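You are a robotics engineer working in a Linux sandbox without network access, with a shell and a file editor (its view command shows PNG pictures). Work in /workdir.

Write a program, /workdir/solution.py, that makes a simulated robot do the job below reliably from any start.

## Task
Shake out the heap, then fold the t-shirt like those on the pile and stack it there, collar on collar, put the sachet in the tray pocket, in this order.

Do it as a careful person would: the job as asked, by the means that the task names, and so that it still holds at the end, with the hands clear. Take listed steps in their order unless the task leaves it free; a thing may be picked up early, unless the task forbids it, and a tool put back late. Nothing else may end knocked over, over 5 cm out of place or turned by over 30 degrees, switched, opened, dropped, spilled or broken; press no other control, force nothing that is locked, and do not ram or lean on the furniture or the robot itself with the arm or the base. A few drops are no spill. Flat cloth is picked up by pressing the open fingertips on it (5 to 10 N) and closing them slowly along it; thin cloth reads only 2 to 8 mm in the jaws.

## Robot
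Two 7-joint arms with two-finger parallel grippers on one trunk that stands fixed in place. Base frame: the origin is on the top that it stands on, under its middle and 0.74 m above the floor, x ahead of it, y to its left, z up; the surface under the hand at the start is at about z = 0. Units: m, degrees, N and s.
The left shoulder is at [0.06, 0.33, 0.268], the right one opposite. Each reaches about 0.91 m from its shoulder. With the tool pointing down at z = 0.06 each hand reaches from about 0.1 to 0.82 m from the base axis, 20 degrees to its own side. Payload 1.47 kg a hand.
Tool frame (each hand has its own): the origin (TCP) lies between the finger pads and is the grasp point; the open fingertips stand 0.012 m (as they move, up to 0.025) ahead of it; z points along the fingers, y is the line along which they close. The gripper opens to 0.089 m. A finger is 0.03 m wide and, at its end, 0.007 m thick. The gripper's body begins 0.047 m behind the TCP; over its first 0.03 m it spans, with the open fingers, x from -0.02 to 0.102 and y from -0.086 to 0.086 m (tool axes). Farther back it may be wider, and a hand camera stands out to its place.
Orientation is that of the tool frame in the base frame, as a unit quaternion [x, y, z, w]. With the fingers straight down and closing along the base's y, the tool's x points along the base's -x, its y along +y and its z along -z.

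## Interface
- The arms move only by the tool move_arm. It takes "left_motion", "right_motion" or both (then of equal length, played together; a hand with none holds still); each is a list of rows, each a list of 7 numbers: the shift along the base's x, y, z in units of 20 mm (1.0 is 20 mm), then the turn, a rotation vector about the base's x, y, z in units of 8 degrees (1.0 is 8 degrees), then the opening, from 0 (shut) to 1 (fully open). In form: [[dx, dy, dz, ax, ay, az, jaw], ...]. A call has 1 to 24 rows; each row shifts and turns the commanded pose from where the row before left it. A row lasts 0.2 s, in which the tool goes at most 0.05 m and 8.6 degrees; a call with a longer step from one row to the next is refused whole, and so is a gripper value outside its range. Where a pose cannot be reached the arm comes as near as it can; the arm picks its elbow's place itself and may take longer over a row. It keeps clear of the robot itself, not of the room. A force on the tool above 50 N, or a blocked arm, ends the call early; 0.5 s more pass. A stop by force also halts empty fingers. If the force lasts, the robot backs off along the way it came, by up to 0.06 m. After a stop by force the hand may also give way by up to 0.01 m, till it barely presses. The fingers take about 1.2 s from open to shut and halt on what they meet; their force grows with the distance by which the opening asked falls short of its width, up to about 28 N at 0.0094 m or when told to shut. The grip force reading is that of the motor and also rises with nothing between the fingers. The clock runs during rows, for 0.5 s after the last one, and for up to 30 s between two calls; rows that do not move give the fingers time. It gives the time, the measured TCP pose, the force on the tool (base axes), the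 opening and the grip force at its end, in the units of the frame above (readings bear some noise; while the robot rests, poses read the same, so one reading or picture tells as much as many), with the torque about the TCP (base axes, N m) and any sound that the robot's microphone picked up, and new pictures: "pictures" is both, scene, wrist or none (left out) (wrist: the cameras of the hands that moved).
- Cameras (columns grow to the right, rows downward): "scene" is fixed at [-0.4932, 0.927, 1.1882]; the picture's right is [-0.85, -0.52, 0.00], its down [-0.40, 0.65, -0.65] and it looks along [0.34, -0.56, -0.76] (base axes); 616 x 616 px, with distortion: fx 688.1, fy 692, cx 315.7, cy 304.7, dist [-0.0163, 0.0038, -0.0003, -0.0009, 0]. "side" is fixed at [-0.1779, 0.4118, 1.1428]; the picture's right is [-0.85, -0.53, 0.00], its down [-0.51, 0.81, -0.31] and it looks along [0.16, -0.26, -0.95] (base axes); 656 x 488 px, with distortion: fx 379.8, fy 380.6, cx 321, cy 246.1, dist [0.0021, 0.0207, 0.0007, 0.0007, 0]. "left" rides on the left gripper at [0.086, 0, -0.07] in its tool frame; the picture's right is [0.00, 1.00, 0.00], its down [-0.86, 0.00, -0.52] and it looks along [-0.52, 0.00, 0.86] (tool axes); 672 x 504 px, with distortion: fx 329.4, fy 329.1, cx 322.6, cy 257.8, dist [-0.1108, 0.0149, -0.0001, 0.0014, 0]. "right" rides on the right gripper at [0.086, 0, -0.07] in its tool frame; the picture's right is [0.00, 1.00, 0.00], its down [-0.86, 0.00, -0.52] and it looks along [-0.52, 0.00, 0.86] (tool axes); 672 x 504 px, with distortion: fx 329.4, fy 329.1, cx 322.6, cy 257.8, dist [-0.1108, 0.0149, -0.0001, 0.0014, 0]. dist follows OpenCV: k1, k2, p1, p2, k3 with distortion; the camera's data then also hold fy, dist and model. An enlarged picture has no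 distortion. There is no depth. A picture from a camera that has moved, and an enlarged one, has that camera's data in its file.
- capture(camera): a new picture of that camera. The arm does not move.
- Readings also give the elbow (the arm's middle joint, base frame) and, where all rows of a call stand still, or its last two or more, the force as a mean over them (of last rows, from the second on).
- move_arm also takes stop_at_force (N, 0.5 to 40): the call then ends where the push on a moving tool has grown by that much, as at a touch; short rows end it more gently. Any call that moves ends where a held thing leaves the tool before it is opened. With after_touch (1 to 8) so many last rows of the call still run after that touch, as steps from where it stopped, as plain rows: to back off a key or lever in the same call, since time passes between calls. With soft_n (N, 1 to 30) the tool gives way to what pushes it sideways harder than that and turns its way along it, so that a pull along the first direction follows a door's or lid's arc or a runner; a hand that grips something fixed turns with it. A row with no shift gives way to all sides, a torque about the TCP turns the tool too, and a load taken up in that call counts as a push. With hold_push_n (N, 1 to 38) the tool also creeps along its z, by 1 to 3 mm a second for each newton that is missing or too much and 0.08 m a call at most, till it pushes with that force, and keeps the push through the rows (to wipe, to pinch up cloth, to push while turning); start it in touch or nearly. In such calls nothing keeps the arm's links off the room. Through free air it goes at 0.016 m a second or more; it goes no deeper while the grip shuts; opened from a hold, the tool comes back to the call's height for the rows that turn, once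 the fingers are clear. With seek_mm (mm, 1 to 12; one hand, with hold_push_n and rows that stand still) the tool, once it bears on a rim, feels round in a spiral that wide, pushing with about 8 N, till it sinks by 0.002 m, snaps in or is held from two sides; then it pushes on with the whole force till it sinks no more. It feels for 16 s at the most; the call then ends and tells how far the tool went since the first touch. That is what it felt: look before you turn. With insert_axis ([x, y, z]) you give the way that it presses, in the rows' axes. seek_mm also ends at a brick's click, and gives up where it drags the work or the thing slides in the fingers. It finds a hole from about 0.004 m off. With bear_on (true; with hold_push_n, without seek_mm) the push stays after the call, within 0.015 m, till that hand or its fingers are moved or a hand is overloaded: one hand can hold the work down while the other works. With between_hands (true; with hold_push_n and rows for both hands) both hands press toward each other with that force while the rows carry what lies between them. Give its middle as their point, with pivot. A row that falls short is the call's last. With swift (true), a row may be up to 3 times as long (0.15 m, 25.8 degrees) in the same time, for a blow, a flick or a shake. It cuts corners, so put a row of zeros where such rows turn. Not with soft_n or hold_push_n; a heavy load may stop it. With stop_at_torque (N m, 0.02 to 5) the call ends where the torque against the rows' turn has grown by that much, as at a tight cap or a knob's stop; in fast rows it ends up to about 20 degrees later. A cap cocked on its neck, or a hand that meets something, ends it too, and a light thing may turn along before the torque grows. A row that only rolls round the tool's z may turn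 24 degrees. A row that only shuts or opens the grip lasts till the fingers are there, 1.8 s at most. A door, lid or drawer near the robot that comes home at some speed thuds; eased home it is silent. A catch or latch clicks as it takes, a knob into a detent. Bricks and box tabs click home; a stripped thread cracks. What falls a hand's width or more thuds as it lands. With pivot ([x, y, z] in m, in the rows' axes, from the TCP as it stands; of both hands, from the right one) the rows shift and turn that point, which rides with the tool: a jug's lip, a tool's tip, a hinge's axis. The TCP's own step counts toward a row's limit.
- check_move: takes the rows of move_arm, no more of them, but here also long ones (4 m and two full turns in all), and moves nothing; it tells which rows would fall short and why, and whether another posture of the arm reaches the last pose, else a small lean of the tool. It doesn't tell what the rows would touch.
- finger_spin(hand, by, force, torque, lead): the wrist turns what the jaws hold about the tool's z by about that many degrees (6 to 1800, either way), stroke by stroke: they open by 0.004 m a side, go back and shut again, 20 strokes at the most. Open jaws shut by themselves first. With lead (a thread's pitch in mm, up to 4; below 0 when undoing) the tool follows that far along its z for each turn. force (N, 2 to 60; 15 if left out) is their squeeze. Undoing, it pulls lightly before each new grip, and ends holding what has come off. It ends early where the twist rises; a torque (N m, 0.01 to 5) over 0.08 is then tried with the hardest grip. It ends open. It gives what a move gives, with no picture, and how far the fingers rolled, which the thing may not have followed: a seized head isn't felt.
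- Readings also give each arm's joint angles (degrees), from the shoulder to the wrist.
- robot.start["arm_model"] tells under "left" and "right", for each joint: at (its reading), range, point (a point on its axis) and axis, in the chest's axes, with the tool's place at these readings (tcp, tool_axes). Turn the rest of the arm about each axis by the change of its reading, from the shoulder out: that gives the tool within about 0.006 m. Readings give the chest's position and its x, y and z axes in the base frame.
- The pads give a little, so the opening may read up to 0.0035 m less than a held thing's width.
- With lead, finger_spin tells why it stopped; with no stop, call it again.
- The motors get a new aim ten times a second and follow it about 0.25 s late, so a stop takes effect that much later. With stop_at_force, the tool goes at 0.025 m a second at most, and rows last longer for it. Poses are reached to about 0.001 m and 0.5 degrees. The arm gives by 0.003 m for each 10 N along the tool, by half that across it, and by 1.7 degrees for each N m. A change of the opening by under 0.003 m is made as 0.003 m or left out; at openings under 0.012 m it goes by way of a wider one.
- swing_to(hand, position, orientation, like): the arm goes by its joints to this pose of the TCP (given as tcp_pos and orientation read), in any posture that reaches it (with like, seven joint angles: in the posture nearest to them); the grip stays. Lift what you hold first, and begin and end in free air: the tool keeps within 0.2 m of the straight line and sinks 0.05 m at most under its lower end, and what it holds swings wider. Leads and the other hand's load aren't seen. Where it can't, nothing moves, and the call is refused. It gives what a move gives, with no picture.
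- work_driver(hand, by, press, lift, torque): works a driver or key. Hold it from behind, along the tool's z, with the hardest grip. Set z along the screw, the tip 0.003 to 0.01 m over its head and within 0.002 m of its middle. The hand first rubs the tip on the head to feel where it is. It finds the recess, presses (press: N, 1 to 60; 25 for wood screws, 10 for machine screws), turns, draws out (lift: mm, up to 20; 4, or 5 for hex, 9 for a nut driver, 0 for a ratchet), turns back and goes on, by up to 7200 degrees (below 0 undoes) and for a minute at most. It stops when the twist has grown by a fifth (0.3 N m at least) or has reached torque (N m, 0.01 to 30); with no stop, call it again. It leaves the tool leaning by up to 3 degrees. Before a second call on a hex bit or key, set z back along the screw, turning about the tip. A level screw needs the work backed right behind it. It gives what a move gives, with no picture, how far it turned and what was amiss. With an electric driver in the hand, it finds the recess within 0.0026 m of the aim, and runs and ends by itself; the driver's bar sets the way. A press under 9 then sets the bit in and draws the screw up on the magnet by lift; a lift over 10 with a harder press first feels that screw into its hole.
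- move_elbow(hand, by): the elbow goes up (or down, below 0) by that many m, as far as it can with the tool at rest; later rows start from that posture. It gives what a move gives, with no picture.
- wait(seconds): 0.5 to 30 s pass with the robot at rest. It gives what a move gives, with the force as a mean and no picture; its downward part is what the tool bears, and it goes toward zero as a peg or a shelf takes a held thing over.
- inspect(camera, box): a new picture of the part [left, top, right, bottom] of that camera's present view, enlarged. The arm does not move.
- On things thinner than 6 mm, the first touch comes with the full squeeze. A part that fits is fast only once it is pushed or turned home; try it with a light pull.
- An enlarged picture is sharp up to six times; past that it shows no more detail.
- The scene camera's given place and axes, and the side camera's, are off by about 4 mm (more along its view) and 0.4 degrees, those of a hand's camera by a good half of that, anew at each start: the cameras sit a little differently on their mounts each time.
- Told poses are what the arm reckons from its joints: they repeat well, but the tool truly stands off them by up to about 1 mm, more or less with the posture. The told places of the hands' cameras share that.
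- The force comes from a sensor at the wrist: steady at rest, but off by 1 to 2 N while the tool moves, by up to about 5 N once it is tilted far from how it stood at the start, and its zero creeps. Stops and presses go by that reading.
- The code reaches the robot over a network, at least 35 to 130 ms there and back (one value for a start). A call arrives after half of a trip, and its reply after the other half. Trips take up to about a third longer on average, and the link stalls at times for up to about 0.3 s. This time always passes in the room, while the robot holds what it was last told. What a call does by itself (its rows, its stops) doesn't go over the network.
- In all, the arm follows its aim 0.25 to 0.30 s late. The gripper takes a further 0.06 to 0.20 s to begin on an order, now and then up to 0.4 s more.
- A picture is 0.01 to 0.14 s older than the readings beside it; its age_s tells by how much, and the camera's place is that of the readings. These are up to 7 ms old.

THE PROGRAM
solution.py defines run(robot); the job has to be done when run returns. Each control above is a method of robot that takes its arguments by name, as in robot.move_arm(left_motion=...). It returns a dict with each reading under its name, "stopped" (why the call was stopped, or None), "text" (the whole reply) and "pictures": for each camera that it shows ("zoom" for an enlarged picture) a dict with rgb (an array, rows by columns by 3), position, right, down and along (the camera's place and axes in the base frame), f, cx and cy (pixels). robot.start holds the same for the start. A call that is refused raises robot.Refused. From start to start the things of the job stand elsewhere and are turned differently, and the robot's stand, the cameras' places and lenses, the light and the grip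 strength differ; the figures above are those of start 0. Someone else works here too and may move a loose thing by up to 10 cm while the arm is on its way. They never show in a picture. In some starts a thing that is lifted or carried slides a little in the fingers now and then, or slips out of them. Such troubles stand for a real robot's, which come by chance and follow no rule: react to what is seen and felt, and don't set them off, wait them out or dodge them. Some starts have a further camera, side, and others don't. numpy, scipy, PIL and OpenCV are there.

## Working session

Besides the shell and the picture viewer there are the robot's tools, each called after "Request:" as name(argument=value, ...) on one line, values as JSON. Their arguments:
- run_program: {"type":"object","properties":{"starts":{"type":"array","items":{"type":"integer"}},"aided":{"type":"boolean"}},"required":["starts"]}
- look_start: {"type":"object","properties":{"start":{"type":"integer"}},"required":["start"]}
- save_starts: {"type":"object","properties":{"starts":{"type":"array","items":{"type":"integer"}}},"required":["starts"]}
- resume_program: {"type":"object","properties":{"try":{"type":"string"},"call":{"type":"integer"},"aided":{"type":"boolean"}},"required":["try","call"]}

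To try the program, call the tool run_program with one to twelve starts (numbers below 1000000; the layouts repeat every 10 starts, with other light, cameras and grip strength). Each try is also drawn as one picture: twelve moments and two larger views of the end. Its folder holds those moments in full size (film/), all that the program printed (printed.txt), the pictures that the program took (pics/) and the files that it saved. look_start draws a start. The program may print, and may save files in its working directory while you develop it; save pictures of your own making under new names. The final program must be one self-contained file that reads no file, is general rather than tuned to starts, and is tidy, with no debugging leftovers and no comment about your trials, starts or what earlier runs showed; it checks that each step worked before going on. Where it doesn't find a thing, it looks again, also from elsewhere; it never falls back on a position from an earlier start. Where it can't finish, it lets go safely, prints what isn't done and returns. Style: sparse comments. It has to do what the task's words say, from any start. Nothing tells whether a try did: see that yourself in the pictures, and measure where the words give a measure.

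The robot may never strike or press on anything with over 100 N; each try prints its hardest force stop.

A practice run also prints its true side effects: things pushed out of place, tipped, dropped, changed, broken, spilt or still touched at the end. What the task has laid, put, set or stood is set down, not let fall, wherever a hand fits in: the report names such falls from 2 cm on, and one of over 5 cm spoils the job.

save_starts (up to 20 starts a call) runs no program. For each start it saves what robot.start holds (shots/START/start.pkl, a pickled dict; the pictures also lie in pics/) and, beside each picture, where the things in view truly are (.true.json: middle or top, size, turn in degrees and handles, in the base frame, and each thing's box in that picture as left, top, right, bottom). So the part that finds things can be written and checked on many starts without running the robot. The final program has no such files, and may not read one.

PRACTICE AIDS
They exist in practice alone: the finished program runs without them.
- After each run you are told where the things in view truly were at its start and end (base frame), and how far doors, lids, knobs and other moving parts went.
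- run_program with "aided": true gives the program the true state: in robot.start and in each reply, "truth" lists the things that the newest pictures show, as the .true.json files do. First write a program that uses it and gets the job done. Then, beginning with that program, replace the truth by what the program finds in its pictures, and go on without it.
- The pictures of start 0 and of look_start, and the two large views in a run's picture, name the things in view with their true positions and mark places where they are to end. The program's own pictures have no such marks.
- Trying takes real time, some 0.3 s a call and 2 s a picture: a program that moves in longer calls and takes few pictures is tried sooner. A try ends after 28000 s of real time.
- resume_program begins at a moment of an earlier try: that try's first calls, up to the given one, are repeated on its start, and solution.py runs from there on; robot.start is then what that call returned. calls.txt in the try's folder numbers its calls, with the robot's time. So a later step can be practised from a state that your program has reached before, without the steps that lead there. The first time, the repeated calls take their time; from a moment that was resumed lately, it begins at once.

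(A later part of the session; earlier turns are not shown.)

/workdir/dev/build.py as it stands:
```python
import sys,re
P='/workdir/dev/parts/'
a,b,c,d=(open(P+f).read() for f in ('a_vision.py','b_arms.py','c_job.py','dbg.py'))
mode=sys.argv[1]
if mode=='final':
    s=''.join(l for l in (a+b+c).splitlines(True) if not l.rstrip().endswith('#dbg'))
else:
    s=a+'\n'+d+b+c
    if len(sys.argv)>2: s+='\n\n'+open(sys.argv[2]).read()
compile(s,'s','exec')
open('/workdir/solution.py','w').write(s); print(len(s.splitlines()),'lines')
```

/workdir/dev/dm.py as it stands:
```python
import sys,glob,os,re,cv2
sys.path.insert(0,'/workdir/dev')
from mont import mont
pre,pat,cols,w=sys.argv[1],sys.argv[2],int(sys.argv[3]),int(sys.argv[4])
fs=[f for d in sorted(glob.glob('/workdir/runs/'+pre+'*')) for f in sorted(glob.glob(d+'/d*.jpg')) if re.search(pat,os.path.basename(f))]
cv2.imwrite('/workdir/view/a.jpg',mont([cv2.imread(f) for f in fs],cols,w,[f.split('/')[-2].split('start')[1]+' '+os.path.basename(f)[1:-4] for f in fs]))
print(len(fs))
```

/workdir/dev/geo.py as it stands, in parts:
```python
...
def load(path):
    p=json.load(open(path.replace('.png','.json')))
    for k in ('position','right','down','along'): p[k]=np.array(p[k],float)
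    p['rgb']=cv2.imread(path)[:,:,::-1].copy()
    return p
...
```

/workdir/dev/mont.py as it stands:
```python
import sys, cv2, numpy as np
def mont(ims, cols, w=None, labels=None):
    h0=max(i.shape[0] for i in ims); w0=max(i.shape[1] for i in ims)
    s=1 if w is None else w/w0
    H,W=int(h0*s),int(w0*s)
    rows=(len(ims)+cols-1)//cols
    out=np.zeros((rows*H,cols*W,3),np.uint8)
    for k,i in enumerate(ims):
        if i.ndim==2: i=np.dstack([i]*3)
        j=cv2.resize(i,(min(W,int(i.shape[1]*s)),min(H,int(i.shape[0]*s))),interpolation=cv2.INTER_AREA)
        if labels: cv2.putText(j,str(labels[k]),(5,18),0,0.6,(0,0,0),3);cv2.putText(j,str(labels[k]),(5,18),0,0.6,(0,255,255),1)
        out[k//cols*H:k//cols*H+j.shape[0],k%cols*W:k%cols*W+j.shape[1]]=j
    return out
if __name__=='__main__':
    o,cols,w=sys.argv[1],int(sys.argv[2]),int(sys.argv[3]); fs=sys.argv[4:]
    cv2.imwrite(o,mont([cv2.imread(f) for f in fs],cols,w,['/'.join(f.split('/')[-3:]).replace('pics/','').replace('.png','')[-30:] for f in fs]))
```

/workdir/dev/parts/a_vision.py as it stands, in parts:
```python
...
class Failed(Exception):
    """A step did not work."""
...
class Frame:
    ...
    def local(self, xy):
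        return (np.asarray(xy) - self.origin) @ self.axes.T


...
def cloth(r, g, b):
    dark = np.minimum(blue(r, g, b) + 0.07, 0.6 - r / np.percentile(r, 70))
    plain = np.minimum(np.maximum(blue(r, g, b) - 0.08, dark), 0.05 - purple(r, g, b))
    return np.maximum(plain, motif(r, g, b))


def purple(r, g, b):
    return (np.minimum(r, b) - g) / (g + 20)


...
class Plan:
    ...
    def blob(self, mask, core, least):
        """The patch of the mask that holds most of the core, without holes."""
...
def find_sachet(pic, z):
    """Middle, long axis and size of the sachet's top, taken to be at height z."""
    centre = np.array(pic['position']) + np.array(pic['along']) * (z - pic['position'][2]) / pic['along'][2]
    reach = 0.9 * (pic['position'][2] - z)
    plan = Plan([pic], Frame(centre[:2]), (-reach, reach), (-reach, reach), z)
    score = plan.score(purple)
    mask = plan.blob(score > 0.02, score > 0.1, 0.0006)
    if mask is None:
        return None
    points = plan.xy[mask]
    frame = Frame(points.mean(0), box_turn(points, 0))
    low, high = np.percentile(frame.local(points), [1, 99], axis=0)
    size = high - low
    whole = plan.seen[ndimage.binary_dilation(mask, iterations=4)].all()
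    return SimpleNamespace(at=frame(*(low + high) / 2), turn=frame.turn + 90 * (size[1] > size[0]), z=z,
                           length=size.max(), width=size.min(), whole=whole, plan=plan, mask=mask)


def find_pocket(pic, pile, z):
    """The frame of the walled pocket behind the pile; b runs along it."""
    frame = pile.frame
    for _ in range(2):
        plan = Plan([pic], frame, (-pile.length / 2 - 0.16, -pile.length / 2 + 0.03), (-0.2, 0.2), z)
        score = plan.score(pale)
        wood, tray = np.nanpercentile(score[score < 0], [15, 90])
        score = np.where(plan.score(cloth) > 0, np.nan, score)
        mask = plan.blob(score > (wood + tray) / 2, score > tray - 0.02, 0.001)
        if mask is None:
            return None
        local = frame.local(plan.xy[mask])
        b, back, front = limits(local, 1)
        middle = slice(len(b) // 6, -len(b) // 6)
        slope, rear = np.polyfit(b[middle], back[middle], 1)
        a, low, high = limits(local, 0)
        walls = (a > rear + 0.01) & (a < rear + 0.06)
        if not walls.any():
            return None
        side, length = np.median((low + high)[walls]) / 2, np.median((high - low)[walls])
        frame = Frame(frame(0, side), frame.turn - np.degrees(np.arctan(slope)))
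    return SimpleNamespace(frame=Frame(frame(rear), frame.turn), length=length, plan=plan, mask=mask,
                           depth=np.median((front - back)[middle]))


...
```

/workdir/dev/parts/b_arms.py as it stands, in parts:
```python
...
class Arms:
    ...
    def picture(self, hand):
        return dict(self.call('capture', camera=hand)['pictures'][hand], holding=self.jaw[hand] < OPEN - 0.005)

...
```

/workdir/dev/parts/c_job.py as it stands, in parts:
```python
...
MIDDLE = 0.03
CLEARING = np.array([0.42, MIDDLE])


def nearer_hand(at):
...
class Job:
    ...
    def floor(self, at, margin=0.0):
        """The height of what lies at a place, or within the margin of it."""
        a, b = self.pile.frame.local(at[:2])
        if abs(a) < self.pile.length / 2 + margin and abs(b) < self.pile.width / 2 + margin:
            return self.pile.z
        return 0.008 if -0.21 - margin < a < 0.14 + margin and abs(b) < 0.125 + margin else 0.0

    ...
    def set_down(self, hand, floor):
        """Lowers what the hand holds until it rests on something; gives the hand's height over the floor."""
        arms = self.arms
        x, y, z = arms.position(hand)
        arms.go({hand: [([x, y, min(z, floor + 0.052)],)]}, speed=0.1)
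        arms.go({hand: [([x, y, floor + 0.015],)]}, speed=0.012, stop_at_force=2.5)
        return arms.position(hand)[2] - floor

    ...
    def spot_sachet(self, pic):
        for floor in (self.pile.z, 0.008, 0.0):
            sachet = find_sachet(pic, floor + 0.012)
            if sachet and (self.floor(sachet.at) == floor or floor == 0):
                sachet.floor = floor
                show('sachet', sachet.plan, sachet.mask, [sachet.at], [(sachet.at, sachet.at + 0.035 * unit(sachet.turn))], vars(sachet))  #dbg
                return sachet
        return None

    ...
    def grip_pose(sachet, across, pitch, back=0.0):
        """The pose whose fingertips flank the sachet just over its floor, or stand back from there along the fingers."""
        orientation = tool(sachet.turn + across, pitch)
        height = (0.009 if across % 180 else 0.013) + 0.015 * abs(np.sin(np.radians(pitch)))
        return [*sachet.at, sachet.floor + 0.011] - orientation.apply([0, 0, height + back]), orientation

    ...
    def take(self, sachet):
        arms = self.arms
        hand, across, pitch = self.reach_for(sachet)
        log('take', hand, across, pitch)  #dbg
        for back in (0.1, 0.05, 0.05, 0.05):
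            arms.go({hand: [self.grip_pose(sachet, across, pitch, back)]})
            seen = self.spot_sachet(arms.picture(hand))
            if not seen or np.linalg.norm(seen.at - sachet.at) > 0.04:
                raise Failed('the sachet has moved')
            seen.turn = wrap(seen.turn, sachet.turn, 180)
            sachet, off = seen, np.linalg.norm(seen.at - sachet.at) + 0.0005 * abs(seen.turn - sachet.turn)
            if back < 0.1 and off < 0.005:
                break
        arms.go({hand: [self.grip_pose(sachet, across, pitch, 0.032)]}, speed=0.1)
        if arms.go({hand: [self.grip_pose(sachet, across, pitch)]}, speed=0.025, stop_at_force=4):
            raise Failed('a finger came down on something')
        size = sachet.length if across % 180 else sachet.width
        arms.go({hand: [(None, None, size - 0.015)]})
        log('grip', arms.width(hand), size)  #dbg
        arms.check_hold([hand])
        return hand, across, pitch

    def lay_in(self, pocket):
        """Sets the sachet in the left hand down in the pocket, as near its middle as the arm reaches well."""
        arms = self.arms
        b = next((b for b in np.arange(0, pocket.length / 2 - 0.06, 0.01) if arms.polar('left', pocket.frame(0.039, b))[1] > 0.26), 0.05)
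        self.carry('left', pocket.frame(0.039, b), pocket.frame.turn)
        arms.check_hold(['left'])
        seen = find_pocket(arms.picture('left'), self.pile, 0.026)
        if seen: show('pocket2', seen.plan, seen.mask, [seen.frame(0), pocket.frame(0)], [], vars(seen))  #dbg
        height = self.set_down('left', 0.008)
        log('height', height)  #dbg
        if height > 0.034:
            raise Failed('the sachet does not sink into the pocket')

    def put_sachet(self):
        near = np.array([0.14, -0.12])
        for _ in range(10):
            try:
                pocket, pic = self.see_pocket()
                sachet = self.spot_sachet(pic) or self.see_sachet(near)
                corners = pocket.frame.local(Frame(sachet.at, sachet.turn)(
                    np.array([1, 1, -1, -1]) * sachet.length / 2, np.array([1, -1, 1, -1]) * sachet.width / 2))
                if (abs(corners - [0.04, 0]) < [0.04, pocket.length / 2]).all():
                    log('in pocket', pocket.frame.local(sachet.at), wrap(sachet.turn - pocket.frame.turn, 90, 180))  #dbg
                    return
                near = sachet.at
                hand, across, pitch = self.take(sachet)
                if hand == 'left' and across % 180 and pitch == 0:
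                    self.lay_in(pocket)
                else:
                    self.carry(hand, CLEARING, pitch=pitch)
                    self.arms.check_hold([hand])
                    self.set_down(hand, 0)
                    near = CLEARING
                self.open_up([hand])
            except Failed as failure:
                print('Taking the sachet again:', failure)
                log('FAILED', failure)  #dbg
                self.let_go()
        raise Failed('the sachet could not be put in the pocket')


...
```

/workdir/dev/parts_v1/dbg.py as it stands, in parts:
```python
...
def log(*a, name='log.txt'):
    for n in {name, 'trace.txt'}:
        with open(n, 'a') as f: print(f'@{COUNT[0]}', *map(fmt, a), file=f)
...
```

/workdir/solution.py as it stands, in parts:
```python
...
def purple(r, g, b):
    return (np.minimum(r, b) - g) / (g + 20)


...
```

Request:
run_program(starts=[50,51,52,53,54,55,56,57,58,59])

```text
start 50: the program ran to its end; ended at 91 s after 63 calls; force stops 0; side effects: none; picture: runs/019_start50/film.png
truly, at the start (base frame, m): blue t-shirt middle [0.323, -0.261, 0.028], its own corners (two of the hem, then the upper outer ends) [[0.26, -0.244, 0.002], [0.29, -0.331, 0.002], [0.32, -0.357, 0.001], [0.278, -0.179, 0.001]], the middle of its top edge [0.423, -0.28, 0.002], 20% lying open; sachet middle [0.075, -0.155, 0.011], turned -110.0 degrees; tray pocket top [0.001, 0.541, 0.008], turned 92.0 degrees
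truly, at the end (base frame, m): blue t-shirt middle [0.323, -0.261, 0.028], its own corners (two of the hem, then the upper outer ends) [[0.26, -0.244, 0.002], [0.29, -0.331, 0.002], [0.32, -0.357, 0.001], [0.278, -0.179, 0.001]], the middle of its top edge [0.423, -0.28, 0.002], 20% lying open; sachet middle [-0.01, 0.591, 0.019], turned 1.0 degrees; tray pocket top [0.001, 0.541, 0.008], turned 92.0 degrees; folded t-shirt middle [0.168, 0.544, 0.039], turned -88.0 degrees; linen tray middle [0.126, 0.545, 0.013], turned -88.0 degrees; folded t-shirt middle [0.177, 0.547, 0.018], turned -89.0 degrees
Taking the sachet again: the sachet has moved

start 51: the program crashed; ended at 161 s after 137 calls; force stops 0; side effects: none; picture: runs/019_start51/film.png
truly, at the start (base frame, m): blue t-shirt middle [0.324, -0.181, 0.028], its own corners (two of the hem, then the upper outer ends) [[0.259, -0.176, 0.002], [0.305, -0.256, 0.002], [0.34, -0.276, 0.001], [0.265, -0.109, 0.001]], the middle of its top edge [0.426, -0.181, 0.002], 21% lying open; sachet middle [0.081, -0.141, 0.011], turned -115.0 degrees; tray pocket top [-0.014, 0.533, 0.008], turned 95.0 degrees; crank wheel middle [0.434, 0.2, 0.775], turned -90.0 degrees; lid board middle [0.519, 0.135, 0.746], turned -90.0 degrees
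truly, at the end (base frame, m): blue t-shirt middle [0.324, -0.181, 0.028], its own corners (two of the hem, then the upper outer ends) [[0.259, -0.176, 0.002], [0.305, -0.256, 0.002], [0.34, -0.276, 0.001], [0.265, -0.109, 0.001]], the middle of its top edge [0.426, -0.181, 0.002], 21% lying open; sachet middle [0.419, 0.03, 0.011], turned -155.0 degrees; tray pocket top [-0.014, 0.533, 0.008], turned 95.0 degrees
Taking the sachet again: the sachet has moved
Taking the sachet again: the sachet has moved
Taking the sachet again: the sachet has moved
Taking the sachet again: the sachet has moved
Taking the sachet again: the sachet has moved
Taking the sachet again: the sachet has moved
Taking the sachet again: the sachet has moved
Taking the sachet again: the sachet has moved
Taking the sachet again: the sachet has moved
Traceback (most recent call last):
  File "solution.py", line 1039, in run
    job.put_sachet()
    ~~~~~~~~~~~~~~^^
  File "solution.py", line 1020, in put_sachet
    raise Failed('the sachet could not be put in the pocket')
<run_path>.Failed: the sachet could not be put in the pocket

start 52: the program crashed; ended at 161 s after 137 calls; force stops 0; side effects: none; picture: runs/019_start52/film.png
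truly, at the start (base frame, m): blue t-shirt middle [0.322, -0.241, 0.028], its own corners (two of the hem, then the upper outer ends) [[0.263, -0.213, 0.002], [0.276, -0.303, 0.002], [0.301, -0.336, 0.001], [0.293, -0.152, 0.001]], the middle of its top edge [0.417, -0.279, 0.002], 20% lying open; sachet middle [0.063, -0.142, 0.011], turned -123.0 degrees; tray pocket top [0.008, 0.574, 0.008], turned 88.0 degrees
truly, at the end (base frame, m): blue t-shirt middle [0.322, -0.241, 0.028], its own corners (two of the hem, then the upper outer ends) [[0.263, -0.213, 0.002], [0.276, -0.303, 0.002], [0.301, -0.336, 0.001], [0.293, -0.152, 0.001]], the middle of its top edge [0.417, -0.279, 0.002], 20% lying open; sachet middle [0.422, 0.03, 0.011], turned -169.0 degrees; tray pocket top [0.008, 0.574, 0.008], turned 88.0 degrees
Taking the sachet again: the sachet has moved
Taking the sachet again: the sachet has moved
Taking the sachet again: the sachet has moved
Taking the sachet again: the sachet has moved
Taking the sachet again: the sachet has moved
Taking the sachet again: the sachet has moved
Taking the sachet again: the sachet has moved
Taking the sachet again: the sachet has moved
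Taking the sachet again: the sachet has moved
Traceback (most recent call last):
  File "solution.py", line 1039, in run
    job.put_sachet()
    ~~~~~~~~~~~~~~^^
  File "solution.py", line 1020, in put_sachet
    raise Failed('the sachet could not be put in the pocket')
<run_path>.Failed: the sachet could not be put in the pocket

start 53: the program crashed; ended at 154 s after 119 calls; force stops 0; side effects: none; picture: runs/019_start53/film.png
truly, at the start (base frame, m): blue t-shirt middle [0.326, -0.269, 0.028], its own corners (two of the hem, then the upper outer ends) [[0.264, -0.249, 0.002], [0.289, -0.337, 0.002], [0.318, -0.366, 0.001], [0.286, -0.185, 0.001]], the middle of its top edge [0.425, -0.294, 0.002], 20% lying open; sachet middle [0.097, -0.112, 0.011], turned -103.0 degrees; tray pocket top [-0.013, 0.545, 0.008], turned 100.0 degrees
truly, at the end (base frame, m): blue t-shirt middle [0.326, -0.269, 0.028], its own corners (two of the hem, then the upper outer ends) [[0.264, -0.249, 0.002], [0.289, -0.337, 0.002], [0.318, -0.366, 0.001], [0.286, -0.185, 0.001]], the middle of its top edge [0.425, -0.294, 0.002], 20% lying open; sachet middle [0.418, 0.028, 0.011], turned -138.0 degrees; tray pocket top [-0.013, 0.545, 0.008], turned 100.0 degrees
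Taking the sachet again: the sachet has moved
Taking the sachet again: the sachet has moved
Taking the sachet again: the sachet has moved
Taking the sachet again: the sachet has moved
Taking the sachet again: the sachet has moved
Taking the sachet again: the sachet has moved
Taking the sachet again: the sachet has moved
Taking the sachet again: the sachet has moved
Taking the sachet again: the sachet has moved
Traceback (most recent call last):
  File "solution.py", line 1039, in run
    job.put_sachet()
    ~~~~~~~~~~~~~~^^
  File "solution.py", line 1020, in put_sachet
    raise Failed('the sachet could not be put in the pocket')
<run_path>.Failed: the sachet could not be put in the pocket

start 54: the program crashed; ended at 183 s after 137 calls; force stops 0; side effects: none; picture: runs/019_start54/film.png
truly, at the start (base frame, m): blue t-shirt middle [0.336, -0.162, 0.028], its own corners (two of the hem, then the upper outer ends) [[0.272, -0.146, 0.002], [0.304, -0.233, 0.002], [0.335, -0.259, 0.001], [0.289, -0.081, 0.001]], the middle of its top edge [0.436, -0.179, 0.002], 20% lying open; sachet middle [0.11, -0.163, 0.011], turned -64.0 degrees; tray pocket top [-0.015, 0.571, 0.008], turned 93.0 degrees; lid board middle [0.519, 0.135, 0.746], turned -90.0 degrees; crank wheel middle [0.434, 0.2, 0.775], turned -90.0 degrees
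truly, at the end (base frame, m): blue t-shirt middle [0.336, -0.162, 0.028], its own corners (two of the hem, then the upper outer ends) [[0.272, -0.146, 0.002], [0.304, -0.233, 0.002], [0.335, -0.259, 0.001], [0.289, -0.081, 0.001]], the middle of its top edge [0.436, -0.179, 0.002], 20% lying open; sachet middle [0.42, 0.027, 0.011], turned -93.0 degrees; tray pocket top [-0.015, 0.571, 0.008], turned 93.0 degrees
Taking the sachet again: the sachet has moved
Taking the sachet again: the sachet has moved
Taking the sachet again: the sachet has moved
Taking the sachet again: the sachet has moved
Taking the sachet again: the sachet has moved
Taking the sachet again: the sachet has moved
Taking the sachet again: the sachet has moved
Taking the sachet again: the sachet has moved
Taking the sachet again: the sachet has moved
Traceback (most recent call last):
  File "solution.py", line 1039, in run
    job.put_sachet()
    ~~~~~~~~~~~~~~^^
  File "solution.py", line 1020, in put_sachet
    raise Failed('the sachet could not be put in the pocket')
<run_path>.Failed: the sachet could not be put in the pocket

start 55: the program crashed; ended at 189 s after 137 calls; force stops 0; side effects: none; picture: runs/019_start55/film.png
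truly, at the start (base frame, m): blue t-shirt middle [0.339, -0.179, 0.028], its own corners (two of the hem, then the upper outer ends) [[0.278, -0.157, 0.002], [0.3, -0.246, 0.002], [0.329, -0.275, 0.001], [0.301, -0.094, 0.001]], the middle of its top edge [0.437, -0.206, 0.002], 20% lying open; sachet middle [0.072, -0.156, 0.011], turned -75.0 degrees; tray pocket top [0.022, 0.523, 0.008], turned 106.0 degrees
truly, at the end (base frame, m): blue t-shirt middle [0.339, -0.179, 0.028], its own corners (two of the hem, then the upper outer ends) [[0.278, -0.157, 0.002], [0.3, -0.246, 0.002], [0.329, -0.275, 0.001], [0.301, -0.094, 0.001]], the middle of its top edge [0.437, -0.206, 0.002], 20% lying open; sachet middle [0.418, 0.026, 0.011], turned -116.0 degrees; tray pocket top [0.022, 0.523, 0.008], turned 106.0 degrees
Taking the sachet again: the sachet has moved
Taking the sachet again: the sachet has moved
Taking the sachet again: the sachet has moved
Taking the sachet again: the sachet has moved
Taking the sachet again: the sachet has moved
Taking the sachet again: the sachet has moved
Taking the sachet again: the sachet has moved
Taking the sachet again: the sachet has moved
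Taking the sachet again: the sachet has moved
Traceback (most recent call last):
  File "solution.py", line 1039, in run
    job.put_sachet()
    ~~~~~~~~~~~~~~^^
  File "solution.py", line 1020, in put_sachet
    raise Failed('the sachet could not be put in the pocket')
<run_path>.Failed: the sachet could not be put in the pocket

start 56: the program ran to its end; ended at 80 s after 51 calls; force stops 0; side effects: none; picture: runs/019_start56/film.png
truly, at the start (base frame, m): blue t-shirt middle [0.345, -0.198, 0.028], its own corners (two of the hem, then the upper outer ends) [[0.281, -0.183, 0.002], [0.314, -0.269, 0.002], [0.345, -0.295, 0.001], [0.297, -0.118, 0.001]], the middle of its top edge [0.446, -0.214, 0.002], 20% lying open; sachet middle [0.092, -0.159, 0.011], turned -86.0 degrees; tray pocket top [0.019, 0.575, 0.008], turned 88.0 degrees
truly, at the end (base frame, m): blue t-shirt middle [0.345, -0.198, 0.028], its own corners (two of the hem, then the upper outer ends) [[0.281, -0.183, 0.002], [0.314, -0.269, 0.002], [0.345, -0.295, 0.001], [0.297, -0.118, 0.001]], the middle of its top edge [0.446, -0.214, 0.002], 20% lying open; sachet middle [0.013, 0.592, 0.019], turned 178.0 degrees; tray pocket top [0.019, 0.575, 0.008], turned 88.0 degrees; folded t-shirt middle [0.185, 0.568, 0.039], turned -91.0 degrees; linen tray middle [0.144, 0.571, 0.013], turned -92.0 degrees; folded t-shirt middle [0.193, 0.568, 0.018], turned -92.0 degrees

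start 57: the program ran to its end; ended at 88 s after 52 calls; force stops 0; side effects: none; picture: runs/019_start57/film.png
truly, at the start (base frame, m): blue t-shirt middle [0.342, -0.175, 0.028], its own corners (two of the hem, then the upper outer ends) [[0.281, -0.15, 0.002], [0.3, -0.24, 0.002], [0.327, -0.27, 0.001], [0.307, -0.088, 0.001]], the middle of its top edge [0.438, -0.206, 0.002], 21% lying open; sachet middle [0.076, -0.141, 0.011], turned -95.0 degrees; tray pocket top [-0.006, 0.576, 0.008], turned 88.0 degrees; lid board middle [0.519, 0.135, 0.746], turned -90.0 degrees
truly, at the end (base frame, m): blue t-shirt middle [0.342, -0.175, 0.028], its own corners (two of the hem, then the upper outer ends) [[0.281, -0.15, 0.002], [0.3, -0.24, 0.002], [0.327, -0.27, 0.001], [0.307, -0.088, 0.001]], the middle of its top edge [0.438, -0.206, 0.002], 21% lying open; sachet middle [-0.014, 0.585, 0.019], turned 178.0 degrees; tray pocket top [-0.006, 0.576, 0.008], turned 88.0 degrees; folded t-shirt middle [0.161, 0.569, 0.039], turned -91.0 degrees; linen tray middle [0.119, 0.573, 0.013], turned -92.0 degrees; folded t-shirt middle [0.168, 0.569, 0.018], turned -92.0 degrees

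start 58: the program ran to its end; ended at 86 s after 52 calls; force stops 0; side effects: none; picture: runs/019_start58/film.png
truly, at the start (base frame, m): blue t-shirt middle [0.353, -0.16, 0.028], its own corners (two of the hem, then the upper outer ends) [[0.288, -0.159, 0.002], [0.338, -0.236, 0.002], [0.374, -0.255, 0.001], [0.29, -0.092, 0.001]], the middle of its top edge [0.455, -0.155, 0.002], 20% lying open; sachet middle [0.163, -0.142, 0.011], turned -110.0 degrees; tray pocket top [0.025, 0.549, 0.008], turned 88.0 degrees
truly, at the end (base frame, m): blue t-shirt middle [0.353, -0.16, 0.028], its own corners (two of the hem, then the upper outer ends) [[0.288, -0.159, 0.002], [0.338, -0.236, 0.002], [0.374, -0.255, 0.001], [0.29, -0.092, 0.001]], the middle of its top edge [0.455, -0.155, 0.002], 20% lying open; sachet middle [0.022, 0.592, 0.019], turned 177.0 degrees; tray pocket top [0.025, 0.549, 0.008], turned 88.0 degrees; folded t-shirt middle [0.191, 0.541, 0.039], turned -91.0 degrees; linen tray middle [0.15, 0.545, 0.013], turned -92.0 degrees; folded t-shirt middle [0.198, 0.541, 0.018], turned -93.0 degrees

start 59: the program crashed; ended at 157 s after 137 calls; force stops 0; side effects: none; picture: runs/019_start59/film.png
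truly, at the start (base frame, m): blue t-shirt middle [0.36, -0.195, 0.028], its own corners (two of the hem, then the upper outer ends) [[0.295, -0.198, 0.002], [0.35, -0.272, 0.002], [0.388, -0.288, 0.001], [0.292, -0.131, 0.001]], the middle of its top edge [0.461, -0.182, 0.002], 20% lying open; sachet middle [0.069, -0.125, 0.011], turned -103.0 degrees; tray pocket top [-0.011, 0.545, 0.008], turned 99.0 degrees
truly, at the end (base frame, m): blue t-shirt middle [0.36, -0.195, 0.028], its own corners (two of the hem, then the upper outer ends) [[0.295, -0.198, 0.002], [0.35, -0.272, 0.002], [0.388, -0.288, 0.001], [0.292, -0.131, 0.001]], the middle of its top edge [0.461, -0.182, 0.002], 20% lying open; sachet middle [0.411, 0.024, 0.011], turned -144.0 degrees; tray pocket top [-0.011, 0.545, 0.008], turned 99.0 degrees
Taking the sachet again: the sachet has moved
Taking the sachet again: the sachet has moved
Taking the sachet again: the sachet has moved
Taking the sachet again: the sachet has moved
Taking the sachet again: the sachet has moved
Taking the sachet again: the sachet has moved
Taking the sachet again: the sachet has moved
Taking the sachet again: the sachet has moved
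Taking the sachet again: the sachet has moved
Traceback (most recent call last):
  File "solution.py", line 1039, in run
    job.put_sachet()
    ~~~~~~~~~~~~~~^^
  File "solution.py", line 1020, in put_sachet
    raise Failed('the sachet could not be put in the pocket')
<run_path>.Failed: the sachet could not be put in the pocket
```

```bash
cd /workdir && for s in 51 56; do head -22 runs/019_start$s/log.txt | cut -c1-200; done; awk '/^@3[0-9] /,/^@41 /' runs/019_start51/trace.txt | cut -c1-170 | head -40; python dev/dm.py "019_start5[016]" "pocket|sachet" 12 150
```

```text
@4 wall 0.702
@8 d01 pile {frame: F([0.153 0.548] 7.3), width: 0.180, length: 0.227, z: 0.038, fill: 0.944, out: 0.002, motif: [-0.071  0.003]}
@10 d02 pocket {frame: F([-0.061  0.526] 4.7), length: 0.252, depth: 0.102}
@12 d03 sachet {at: [ 0.081 -0.14 ], turn: -24.905, z: 0.012, length: 0.068, width: 0.043, whole: True, floor: 0.000}
@15 take right 270 12
@17 d04 sachet {at: [ 0.079 -0.141], turn: -25.301, z: 0.012, length: 0.067, width: 0.044, whole: True, floor: 0.000}
@19 d05 sachet {at: [ 0.079 -0.141], turn: -25.253, z: 0.012, length: 0.065, width: 0.046, whole: True, floor: 0.000}
@22 grip 0.070 0.065
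@29 d06 pocket {frame: F([-0.061  0.525] 4.8), length: 0.252, depth: 0.101}
@29 refused swing_to left [0.383, 0.030, 0.315] it found no way there; nothing moved
@32 d07 sachet {at: [0.421 0.033], turn: 114.775, z: 0.012, length: 0.067, width: 0.042, whole: True, floor: 0.000}
@34 take left 90 0
@36 d08 sachet {at: [0.418 0.032], turn: 115.346, z: 0.012, length: 0.068, width: 0.043, whole: True, floor: 0.000}
@38 FAILED the sachet has moved
@42 d09 pocket {frame: F([-0.06   0.526] 4.8), length: 0.253, depth: 0.101}
@44 d10 sachet {at: [0.42  0.032], turn: 115.710, z: 0.012, length: 0.067, width: 0.042, whole: True, floor: 0.000}
@46 take left 90 0
@48 d11 sachet {at: [0.419 0.032], turn: 115.301, z: 0.012, length: 0.068, width: 0.043, whole: True, floor: 0.000}
@50 FAILED the sachet has moved
@54 d12 pocket {frame: F([-0.061  0.526] 4.8), length: 0.252, depth: 0.101}
@56 d13 sachet {at: [0.42  0.032], turn: 115.301, z: 0.012, length: 0.067, width: 0.042, whole: True, floor: 0.000}
@58 take left 90 0
@4 wall 0.696
@8 d01 pile {frame: F([0.182 0.572] 0.1), width: 0.179, length: 0.225, z: 0.038, fill: 0.955, out: 0.009, motif: [-0.069  0.002]}
@10 d02 pocket {frame: F([-0.026  0.575] -2.2), length: 0.251, depth: 0.091}
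@12 d03 sachet {at: [ 0.096 -0.156], turn: 3.814, z: 0.012, length: 0.068, width: 0.042, whole: True, floor: 0.000}
@15 take right 270 12
@17 d04 sachet {at: [ 0.093 -0.156], turn: 2.961, z: 0.012, length: 0.067, width: 0.043, whole: True, floor: 0.000}
@19 d05 sachet {at: [ 0.092 -0.156], turn: 3.013, z: 0.012, length: 0.065, width: 0.045, whole: True, floor: 0.000}
@22 grip 0.070 0.065
@29 d06 pocket {frame: F([-0.027  0.574] -2.2), length: 0.251, depth: 0.091}
@29 refused swing_to left [0.383, 0.030, 0.315] it found no way there; nothing moved
@32 d07 sachet {at: [0.416 0.03 ], turn: -31.608, z: 0.012, length: 0.067, width: 0.042, whole: True, floor: 0.000}
@34 take left 90 0
@36 d08 sachet {at: [0.418 0.025], turn: -31.759, z: 0.012, length: 0.067, width: 0.042, whole: True, floor: 0.000}
@38 d09 sachet {at: [0.418 0.025], turn: -32.005, z: 0.012, length: 0.067, width: 0.043, whole: True, floor: 0.000}
@41 grip 0.070 0.067
@44 d10 pocket2 {frame: F([-0.026  0.574] -1.7), length: 0.252, depth: 0.034}
@46 height 0.020
@50 d11 pocket {frame: F([-0.026  0.575] -2.3), length: 0.251, depth: 0.091}
@50 d12 sachet {at: [0.013 0.59 ], turn: 88.059, z: 0.020, length: 0.070, width: 0.045, whole: True, floor: 0.008}
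@50 in pocket [0.039 0.017] 90.315
@30 swing_to t=46.5 real=3.2
     r [0.3293, -0.2501, 0.2697] w=0.0888 g=0.1 F=[0.8, 0.1, 0.9] q=[15, -40, 1, 144, 1, 76, 106]
@31 swing_to t=49.8 real=4.3
     l [0.3822, 0.0292, 0.315] w=0.0888 g=0.0 F=[-0.3, 0.2, -0.3] q=[51, -22, 2, 133, -30, 53, 68]
@32 capture t=None real=1.7
@32 d07 sachet {at: [0.421 0.033], turn: 114.775, z: 0.012, length: 0.067, width: 0.042, whole: True, floor: 0.000}
@33 swing_to t=51.5 real=2.2
     l [0.4207, 0.033, 0.1598] w=0.0888 g=0.0 F=[-0.3, 0.4, -0.4] q=[46, 4, -6, 124, 1, 52, 64]
@34 check_move t=None real=1.1every row is in reach
@34 take left 90 0
@35 move_arm t=52.4 real=0.9
     l [0.4205, 0.0325, 0.1205] w=0.0888 g=0.1 F=[0.1, -0.2, -0.1] q=[45, 8, -6, 126, 1, 46, 63]
@36 capture t=None real=1.4
@36 d08 sachet {at: [0.418 0.032], turn: 115.346, z: 0.012, length: 0.068, width: 0.043, whole: True, floor: 0.000}
@37 move_arm t=53.5 real=1.0
     l [0.4184, 0.031, 0.07] w=0.0888 g=0.0 F=[-0.2, 0.0, 0.0] q=[45, 14, -5, 128, 2, 38, 64]
@38 capture t=None real=1.6
@38 FAILED the sachet has moved
@39 move_arm t=54.4 real=1.0
     l [0.4181, 0.0313, 0.07] w=0.0888 g=0.1 F=[-0.3, 0.0, -0.2] q=[45, 14, -5, 129, 2, 38, 64]
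     r [0.3299, -0.2504, 0.2699] w=0.0888 g=0.1 F=[0.3, 0.3, 0.5] q=[15, -39, 1, 144, 1, 76, 106]
@40 move_arm t=55.6 real=1.4
     l [0.4181, 0.0319, 0.1595] w=0.0888 g=0.0 F=[-0.1, 0.2, -0.3] q=[45, 4, -5, 124, 0, 52, 65]
     r [0.3299, -0.2503, 0.2699] w=0.0888 g=0.0 F=[0.3, 0.4, 0.5] q=[15, -39, 1, 144, 1, 76, 106]
@41 swing_to t=58.9 real=3.5
56
```

View /workdir/view/a.jpg

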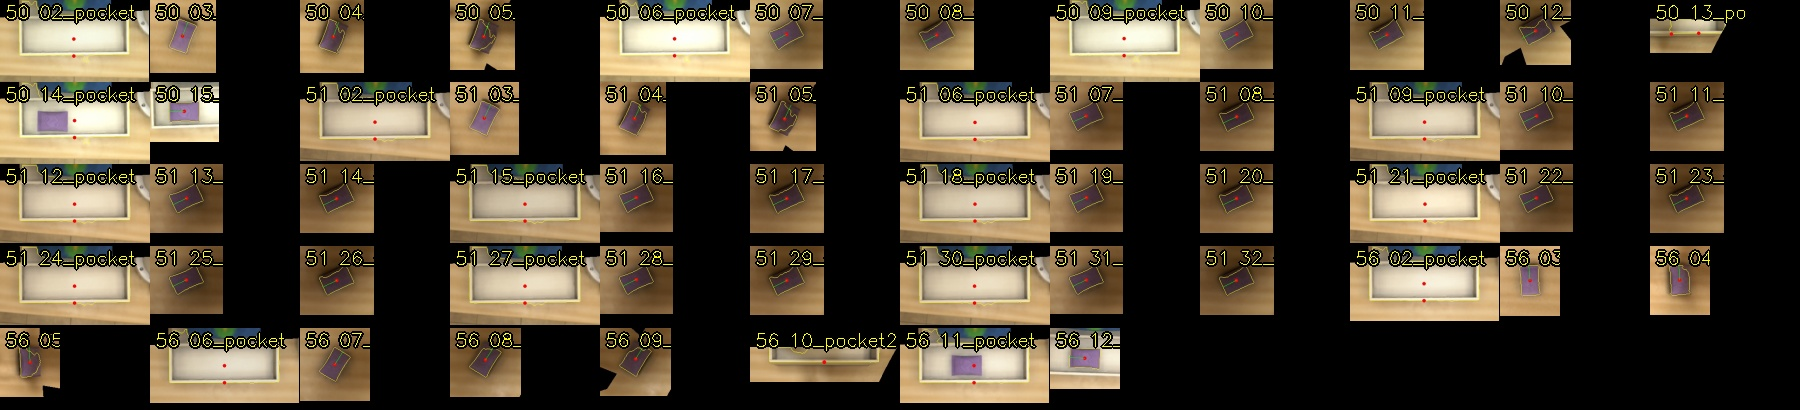

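```bash
cd /workdir && cat dev/tp.py | head -30; ls runs/019_start51/pics | head -30 | tr '\n' ' '; cat runs/019_start51/pics/$(ls runs/019_start51/pics | grep json | sed -n 14p); python - <<'E'
import cv2,glob,sys,json,numpy as np
sys.path.insert(0,'dev'); sys.path.insert(0,'.')
from mont import mont
from solution import *
ims=[]
for s in (51,52,53,54,55,59):
    fs=sorted(glob.glob(f'runs/019_start{s}/pics/*_left.png'))
    for f in fs:
        j=json.load(open(f[:-4]+'.json'))
        if j['position'][2]<0.16:
            im=cv2.imread(f); rgb=cv2.GaussianBlur(im[:,:,::-1].astype(np.float32),(0,0),2)
            p=purple(*np.moveaxis(rgb,-1,0))
            ims+=[im,cv2.applyColorMap(((p+0.3)/0.5*255).clip(0,255).astype(np.uint8),cv2.COLORMAP_JET)]
            print(s,f,rgb[245:265,310:335].mean((0,1)),rgb[100:130,310:335].mean((0,1)),p[245:265,310:335].mean(),np.median(p)); break
cv2.imwrite('view/a.jpg',mont(ims,6,300,['']*12))
E
```

```text
import sys,glob,json
sys.path.insert(0,'/workdir/dev')
from geo import load; from mont import mont
exec(open('/workdir/dev/parts/a_vision.py').read())
def draw(plan,mask=None,pts=(),lines=(),k=None):
    rgb=np.nanmean([np.where(s,r,np.nan) for r,s in plan.views],0) if k is None else plan.views[k][0]
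    im=np.ascontiguousarray(np.nan_to_num(np.moveaxis(rgb,0,-1))[:,:,::-1].clip(0,255).astype(np.uint8))
    if mask is not None: cv2.drawContours(im,cv2.findContours(mask.astype(np.uint8),cv2.RETR_EXTERNAL,cv2.CHAIN_APPROX_NONE)[0],-1,(0,255,255),1)
    px=lambda p: tuple(int(round(x)) for x in ((plan.frame.local(p)-[plan.a[0],plan.b[0]])/plan.step)[::-1])
    for p in pts: cv2.circle(im,px(p),3,(0,0,255),-1)
    for p,q in lines: cv2.line(im,px(p),px(q),(0,255,0),1)
    return np.ascontiguousarray(im[::-1,::-1])
def pics(k): return [load(f) for f in sorted(glob.glob(f'/workdir/runs/016_start{k}/pics/*.png')) if '000_' not in f]
000_left.json 000_left.png 000_right.json 000_right.png 000_scene.json 000_scene.png 000_side.json 000_side.png 004_left.json 004_left.png 005_right.json 005_right.png 007_left.json 007_left.png 010_left.json 010_left.png 012_left.json 012_left.png 015_right.json 015_right.png 021_right.json 021_right.png 023_right.json 023_right.png 035_left.json 035_left.png 040_left.json 040_left.png 045_left.json 045_left.png {"position": [0.4196, 0.0289, 0.4202], "right": [-0.0013, -1.0, -0.0014], "down": [-1.0, 0.0013, -0.0024], "along": [0.0024, 0.0014, -1.0], "f": 329.4, "cx": 322.6, "cy": 257.8, "fy": 329.1, "dist": [-0.1108, 0.0149, -0.0001, 0.0014, 0], "model": "radial", "age_s": 0.039}51 runs/019_start51/pics/047_left.png [47.912 29.609 30.522] [90.933 63.215 31.005] 0.017982198 -0.32469374
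52 runs/019_start52/pics/047_left.png [54.975 36.367 37.898] [97.276 69.398 33.207] 0.026515739 -0.32803023
54 runs/019_start54/pics/047_left.png [65.684 46.723 51.477] [155.312 128.277  83.6  ] 0.071134366 -0.32565212
55 runs/019_start55/pics/047_left.png [67.158 47.339 54.164] [164.399 134.918  89.144] 0.10111536 -0.31181544
59 runs/019_start59/pics/047_left.png [59.697 40.253 41.162] [110.29   80.478  39.416] 0.01473742 -0.32954082
```

View /workdir/view/a.jpg

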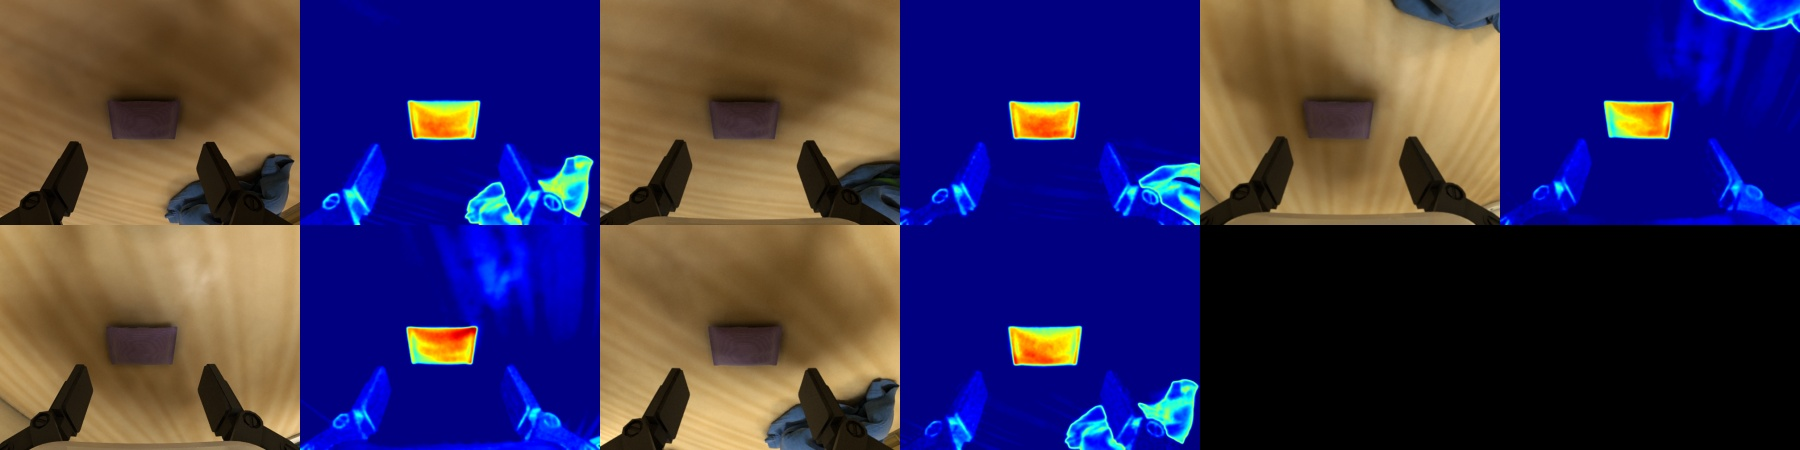

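```bash
cd /workdir && python - <<'E'
s=open('dev/parts/a_vision.py').read()
s=s.replace("""    return (np.minimum(r, b) - g) / (g + 20)
""","""    return np.minimum((r + b - 2 * g) / (r + b + 2 * g + 20) - 0.045, np.minimum(b - 0.78 * g, r - g) / (g + 20))
""").replace("0.05 - purple(r, g, b)","0.02 - purple(r, g, b)").replace("plan.blob(score > 0.02, score > 0.1, 0.0006)","plan.blob(score > 0, score > 0.035, 0.0006)")
open('dev/parts/a_vision.py','w').write(s)
E
cat > /tmp/t.py <<'E'
exec(open('/workdir/dev/tp.py').read())
import warnings; warnings.simplefilter('ignore')
from multiprocessing import Pool
def one(d):
    k=int(d[-1]); T=json.load(open(f'/workdir/dev/truth{k}.json'))['S']['centre'][:2]
    out=[]
    for f in sorted(glob.glob(d+'/pics/*.png'))[4:22]:
        p=load(f)
        if p['along'][2]>-0.5: continue
        s=find_sachet(p,0.012)
        out.append('-' if s is None else '%s[%d %d %dx%d]'%('' if s.whole else 'p',*(1000*(s.at-T)),s.length*1000,s.width*1000))
    return d[-11:]+' '+' '.join(out)
with Pool(8) as P:
    for r in P.map(one,sorted(glob.glob('/workdir/runs/019*'))+sorted(glob.glob('/workdir/runs/017*'))): print(r)
E
python /tmp/t.py
```

```text
019_start50 - [0 2 69x43] - - - [0 3 69x43] [-2 0 68x45] [-2 -1 68x48] - [345 187 68x43] [344 187 68x44] [343 186 68x45] - [345 186 68x43] [343 187 68x44] [343 186 68x45] p[7 746 138x104] [-85 745 70x45]
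019_start51 - [0 0 70x44] - - - [0 0 70x44] [-1 0 68x46] [-1 0 67x48] - [339 173 69x44] [337 173 69x45] [336 172 69x46] - [339 173 69x44] [338 172 69x45] [336 172 69x46] - [339 172 69x44]
019_start52 - [0 2 68x42] - - - [0 2 68x42] [-2 0 68x45] [-2 -1 68x48] - [358 171 68x43] [358 171 68x44] [358 171 67x44] - [358 171 68x43] [358 171 68x44] [358 171 67x44] - [358 171 68x43]
019_start53 - [3 3 68x42] - - - [2 2 68x42] [-1 1 67x43] [-1 1 67x44] - [319 138 67x43] [320 138 67x43] - [319 138 68x43] [320 137 68x44] - [318 138 67x43] [321 138 67x43] -
019_start54 - [-1 1 68x43] - - - [-2 0 68x44] [1 -2 67x45] [1 -3 67x47] - [314 189 67x42] [308 186 67x43] [308 186 66x44] - [313 189 67x42] [308 186 67x43] [308 186 66x43] - [312 189 67x43]
019_start55 - [1 0 69x43] - - - [3 0 69x43] [0 2 68x45] [0 0 68x48] - [348 181 68x43] [345 181 67x44] [345 181 67x44] - [348 181 68x43] [345 181 67x44] [345 181 67x44] - [348 181 68x43]
019_start56 - [4 3 70x44] - - - [4 2 70x44] [1 2 67x45] [0 2 67x47] - [323 188 68x44] [326 184 69x45] [327 184 68x45] p[15 742 139x103] [-78 748 70x45]
019_start57 - [0 -2 70x44] - - - [0 -2 70x44] [2 0 69x46] [2 -1 69x49] - [341 172 69x45] [342 170 68x45] [343 170 69x46] p[7 720 141x103] [-89 724 70x45]
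019_start58 - [1 2 70x44] - - - [2 3 70x44] [-3 2 68x46] [-3 1 68x48] - [254 167 69x44] [253 170 68x44] [253 170 67x45] p[-48 731 135x98] [-140 736 69x45]
019_start59 - [0 -3 70x43] - - - [1 -2 70x44] [3 2 69x46] [3 0 69x49] - [340 148 68x43] [340 148 69x44] [340 147 69x46] - [339 148 68x43] [340 147 69x44] [340 147 69x46] - [340 148 68x43]
017_start30 - [-1 -1 71x44] - - - [0 -1 70x44] p[0 0 71x44] - [0 -1 70x44] - [0 -1 70x44] - [0 -1 70x44] - [0 -1 70x44] - [0 -1 71x44]
017_start31 - [0 -2 71x44] - - - [0 -2 70x44] [0 -2 71x44] - [0 -2 70x44] - [0 -3 71x44] - [0 -2 71x44] - [0 -3 70x44] - [0 -2 70x44] -
017_start32 - [2 4 68x42] - - - [2 5 68x42] p[2 4 68x42] - [1 5 68x43] - [2 5 68x43] - [2 5 68x42] - [2 5 68x42] - [2 5 68x42] -
017_start33 - [0 1 70x43] - - - [0 1 69x43] p[-1 -16 67x16] - [1 1 70x43] - [0 1 70x44] - [0 1 70x43] - [1 1 69x43] - [1 1 69x43] -
017_start34 - [2 2 68x44] - - - [2 2 68x44] [2 1 68x44] - [2 2 68x43] - [2 2 68x44] - [2 2 68x44] - [2 2 69x43]
017_start35 - [0 -1 70x44] - - - [0 -1 70x44] [-1 -1 70x45] - [0 -1 70x44] - [0 -1 70x44] - [0 -1 70x44] - [0 -1 70x44] - [0 -1 70x44] -
017_start36 - [1 2 71x44] - - - [1 2 70x44] [1 1 70x45] - [1 2 70x44]
017_start37 - [0 -1 69x43] - - - [0 -1 69x43] [0 -2 69x43] - [0 -2 68x43] - [0 -1 68x43] - [0 -1 68x43] - [0 -1 68x43] - [0 -1 69x43]
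017_start38 - [3 1 69x44] - - - [3 1 69x44] [3 1 69x44] - [2 1 69x44] - [2 1 69x44] - [3 1 69x44] - [2 2 69x44] - [2 1 69x44] -
017_start39 - [5 0 69x43] - - - [5 0 69x43] p[5 0 68x43]
```

```bash
cd /workdir && grep -h pocket2 runs/019*/log.txt; python - <<'E'
s=open('dev/parts/a_vision.py').read()
s=s.replace('''    """The frame of the walled pocket behind the pile; b runs along it."""''','''    """The walled pocket behind the pile, with its frame on the outside of the rear wall; b runs along it."""''')
open('dev/parts/a_vision.py','w').write(s)
s=open('dev/parts/c_job.py').read()
s=s.replace("""            seen = self.spot_sachet(arms.picture(hand))
            if not seen or""","""            seen = find_sachet(arms.picture(hand), sachet.z)
            log('hover', seen and vars(seen))  #dbg
            if not seen or""")
s=s.replace("""            if sachet and (self.floor(sachet.at) == floor or floor == 0):
                sachet.floor = floor
""","""            if sachet and (self.floor(sachet.at) == floor or floor == 0):
""")
s=s.replace("[*sachet.at, sachet.floor + 0.011]","[*sachet.at, sachet.z - 0.001]")
s=s.replace("0.039","INSET").replace("CLEARING = np.array([0.42, MIDDLE])\n","CLEARING = np.array([0.42, MIDDLE])\nINSET = 0.045\n")
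s=s.replace("(abs(corners - [0.04, 0]) < [0.04, pocket.length / 2]).all()","(abs(corners - [INSET, 0]) < [INSET - 0.005, pocket.length / 2 - 0.005]).all()")
s=s.replace("""        height = self.set_down('left', 0.008)
""","""        if seen and seen.length > 0.8 * pocket.length and abs(seen.frame.local(pocket.frame(0, b))[0]) > 0.008:
            raise Failed('the tray has moved')
        height = self.set_down('left', 0.008)
""")
open('dev/parts/c_job.py','w').write(s)
E
python dev/build.py dev
```

```text
@56 d13 pocket2 {frame: F([-0.043  0.477] 1.8), length: 0.128, depth: 0.031}
@44 d10 pocket2 {frame: F([-0.026  0.574] -1.7), length: 0.252, depth: 0.034}
@45 d10 pocket2 {frame: F([-0.05   0.576] -1.7), length: 0.252, depth: 0.031}
@45 d10 pocket2 {frame: F([-0.018  0.553] -1.8), length: 0.247, depth: 0.034}
1036 lines
```

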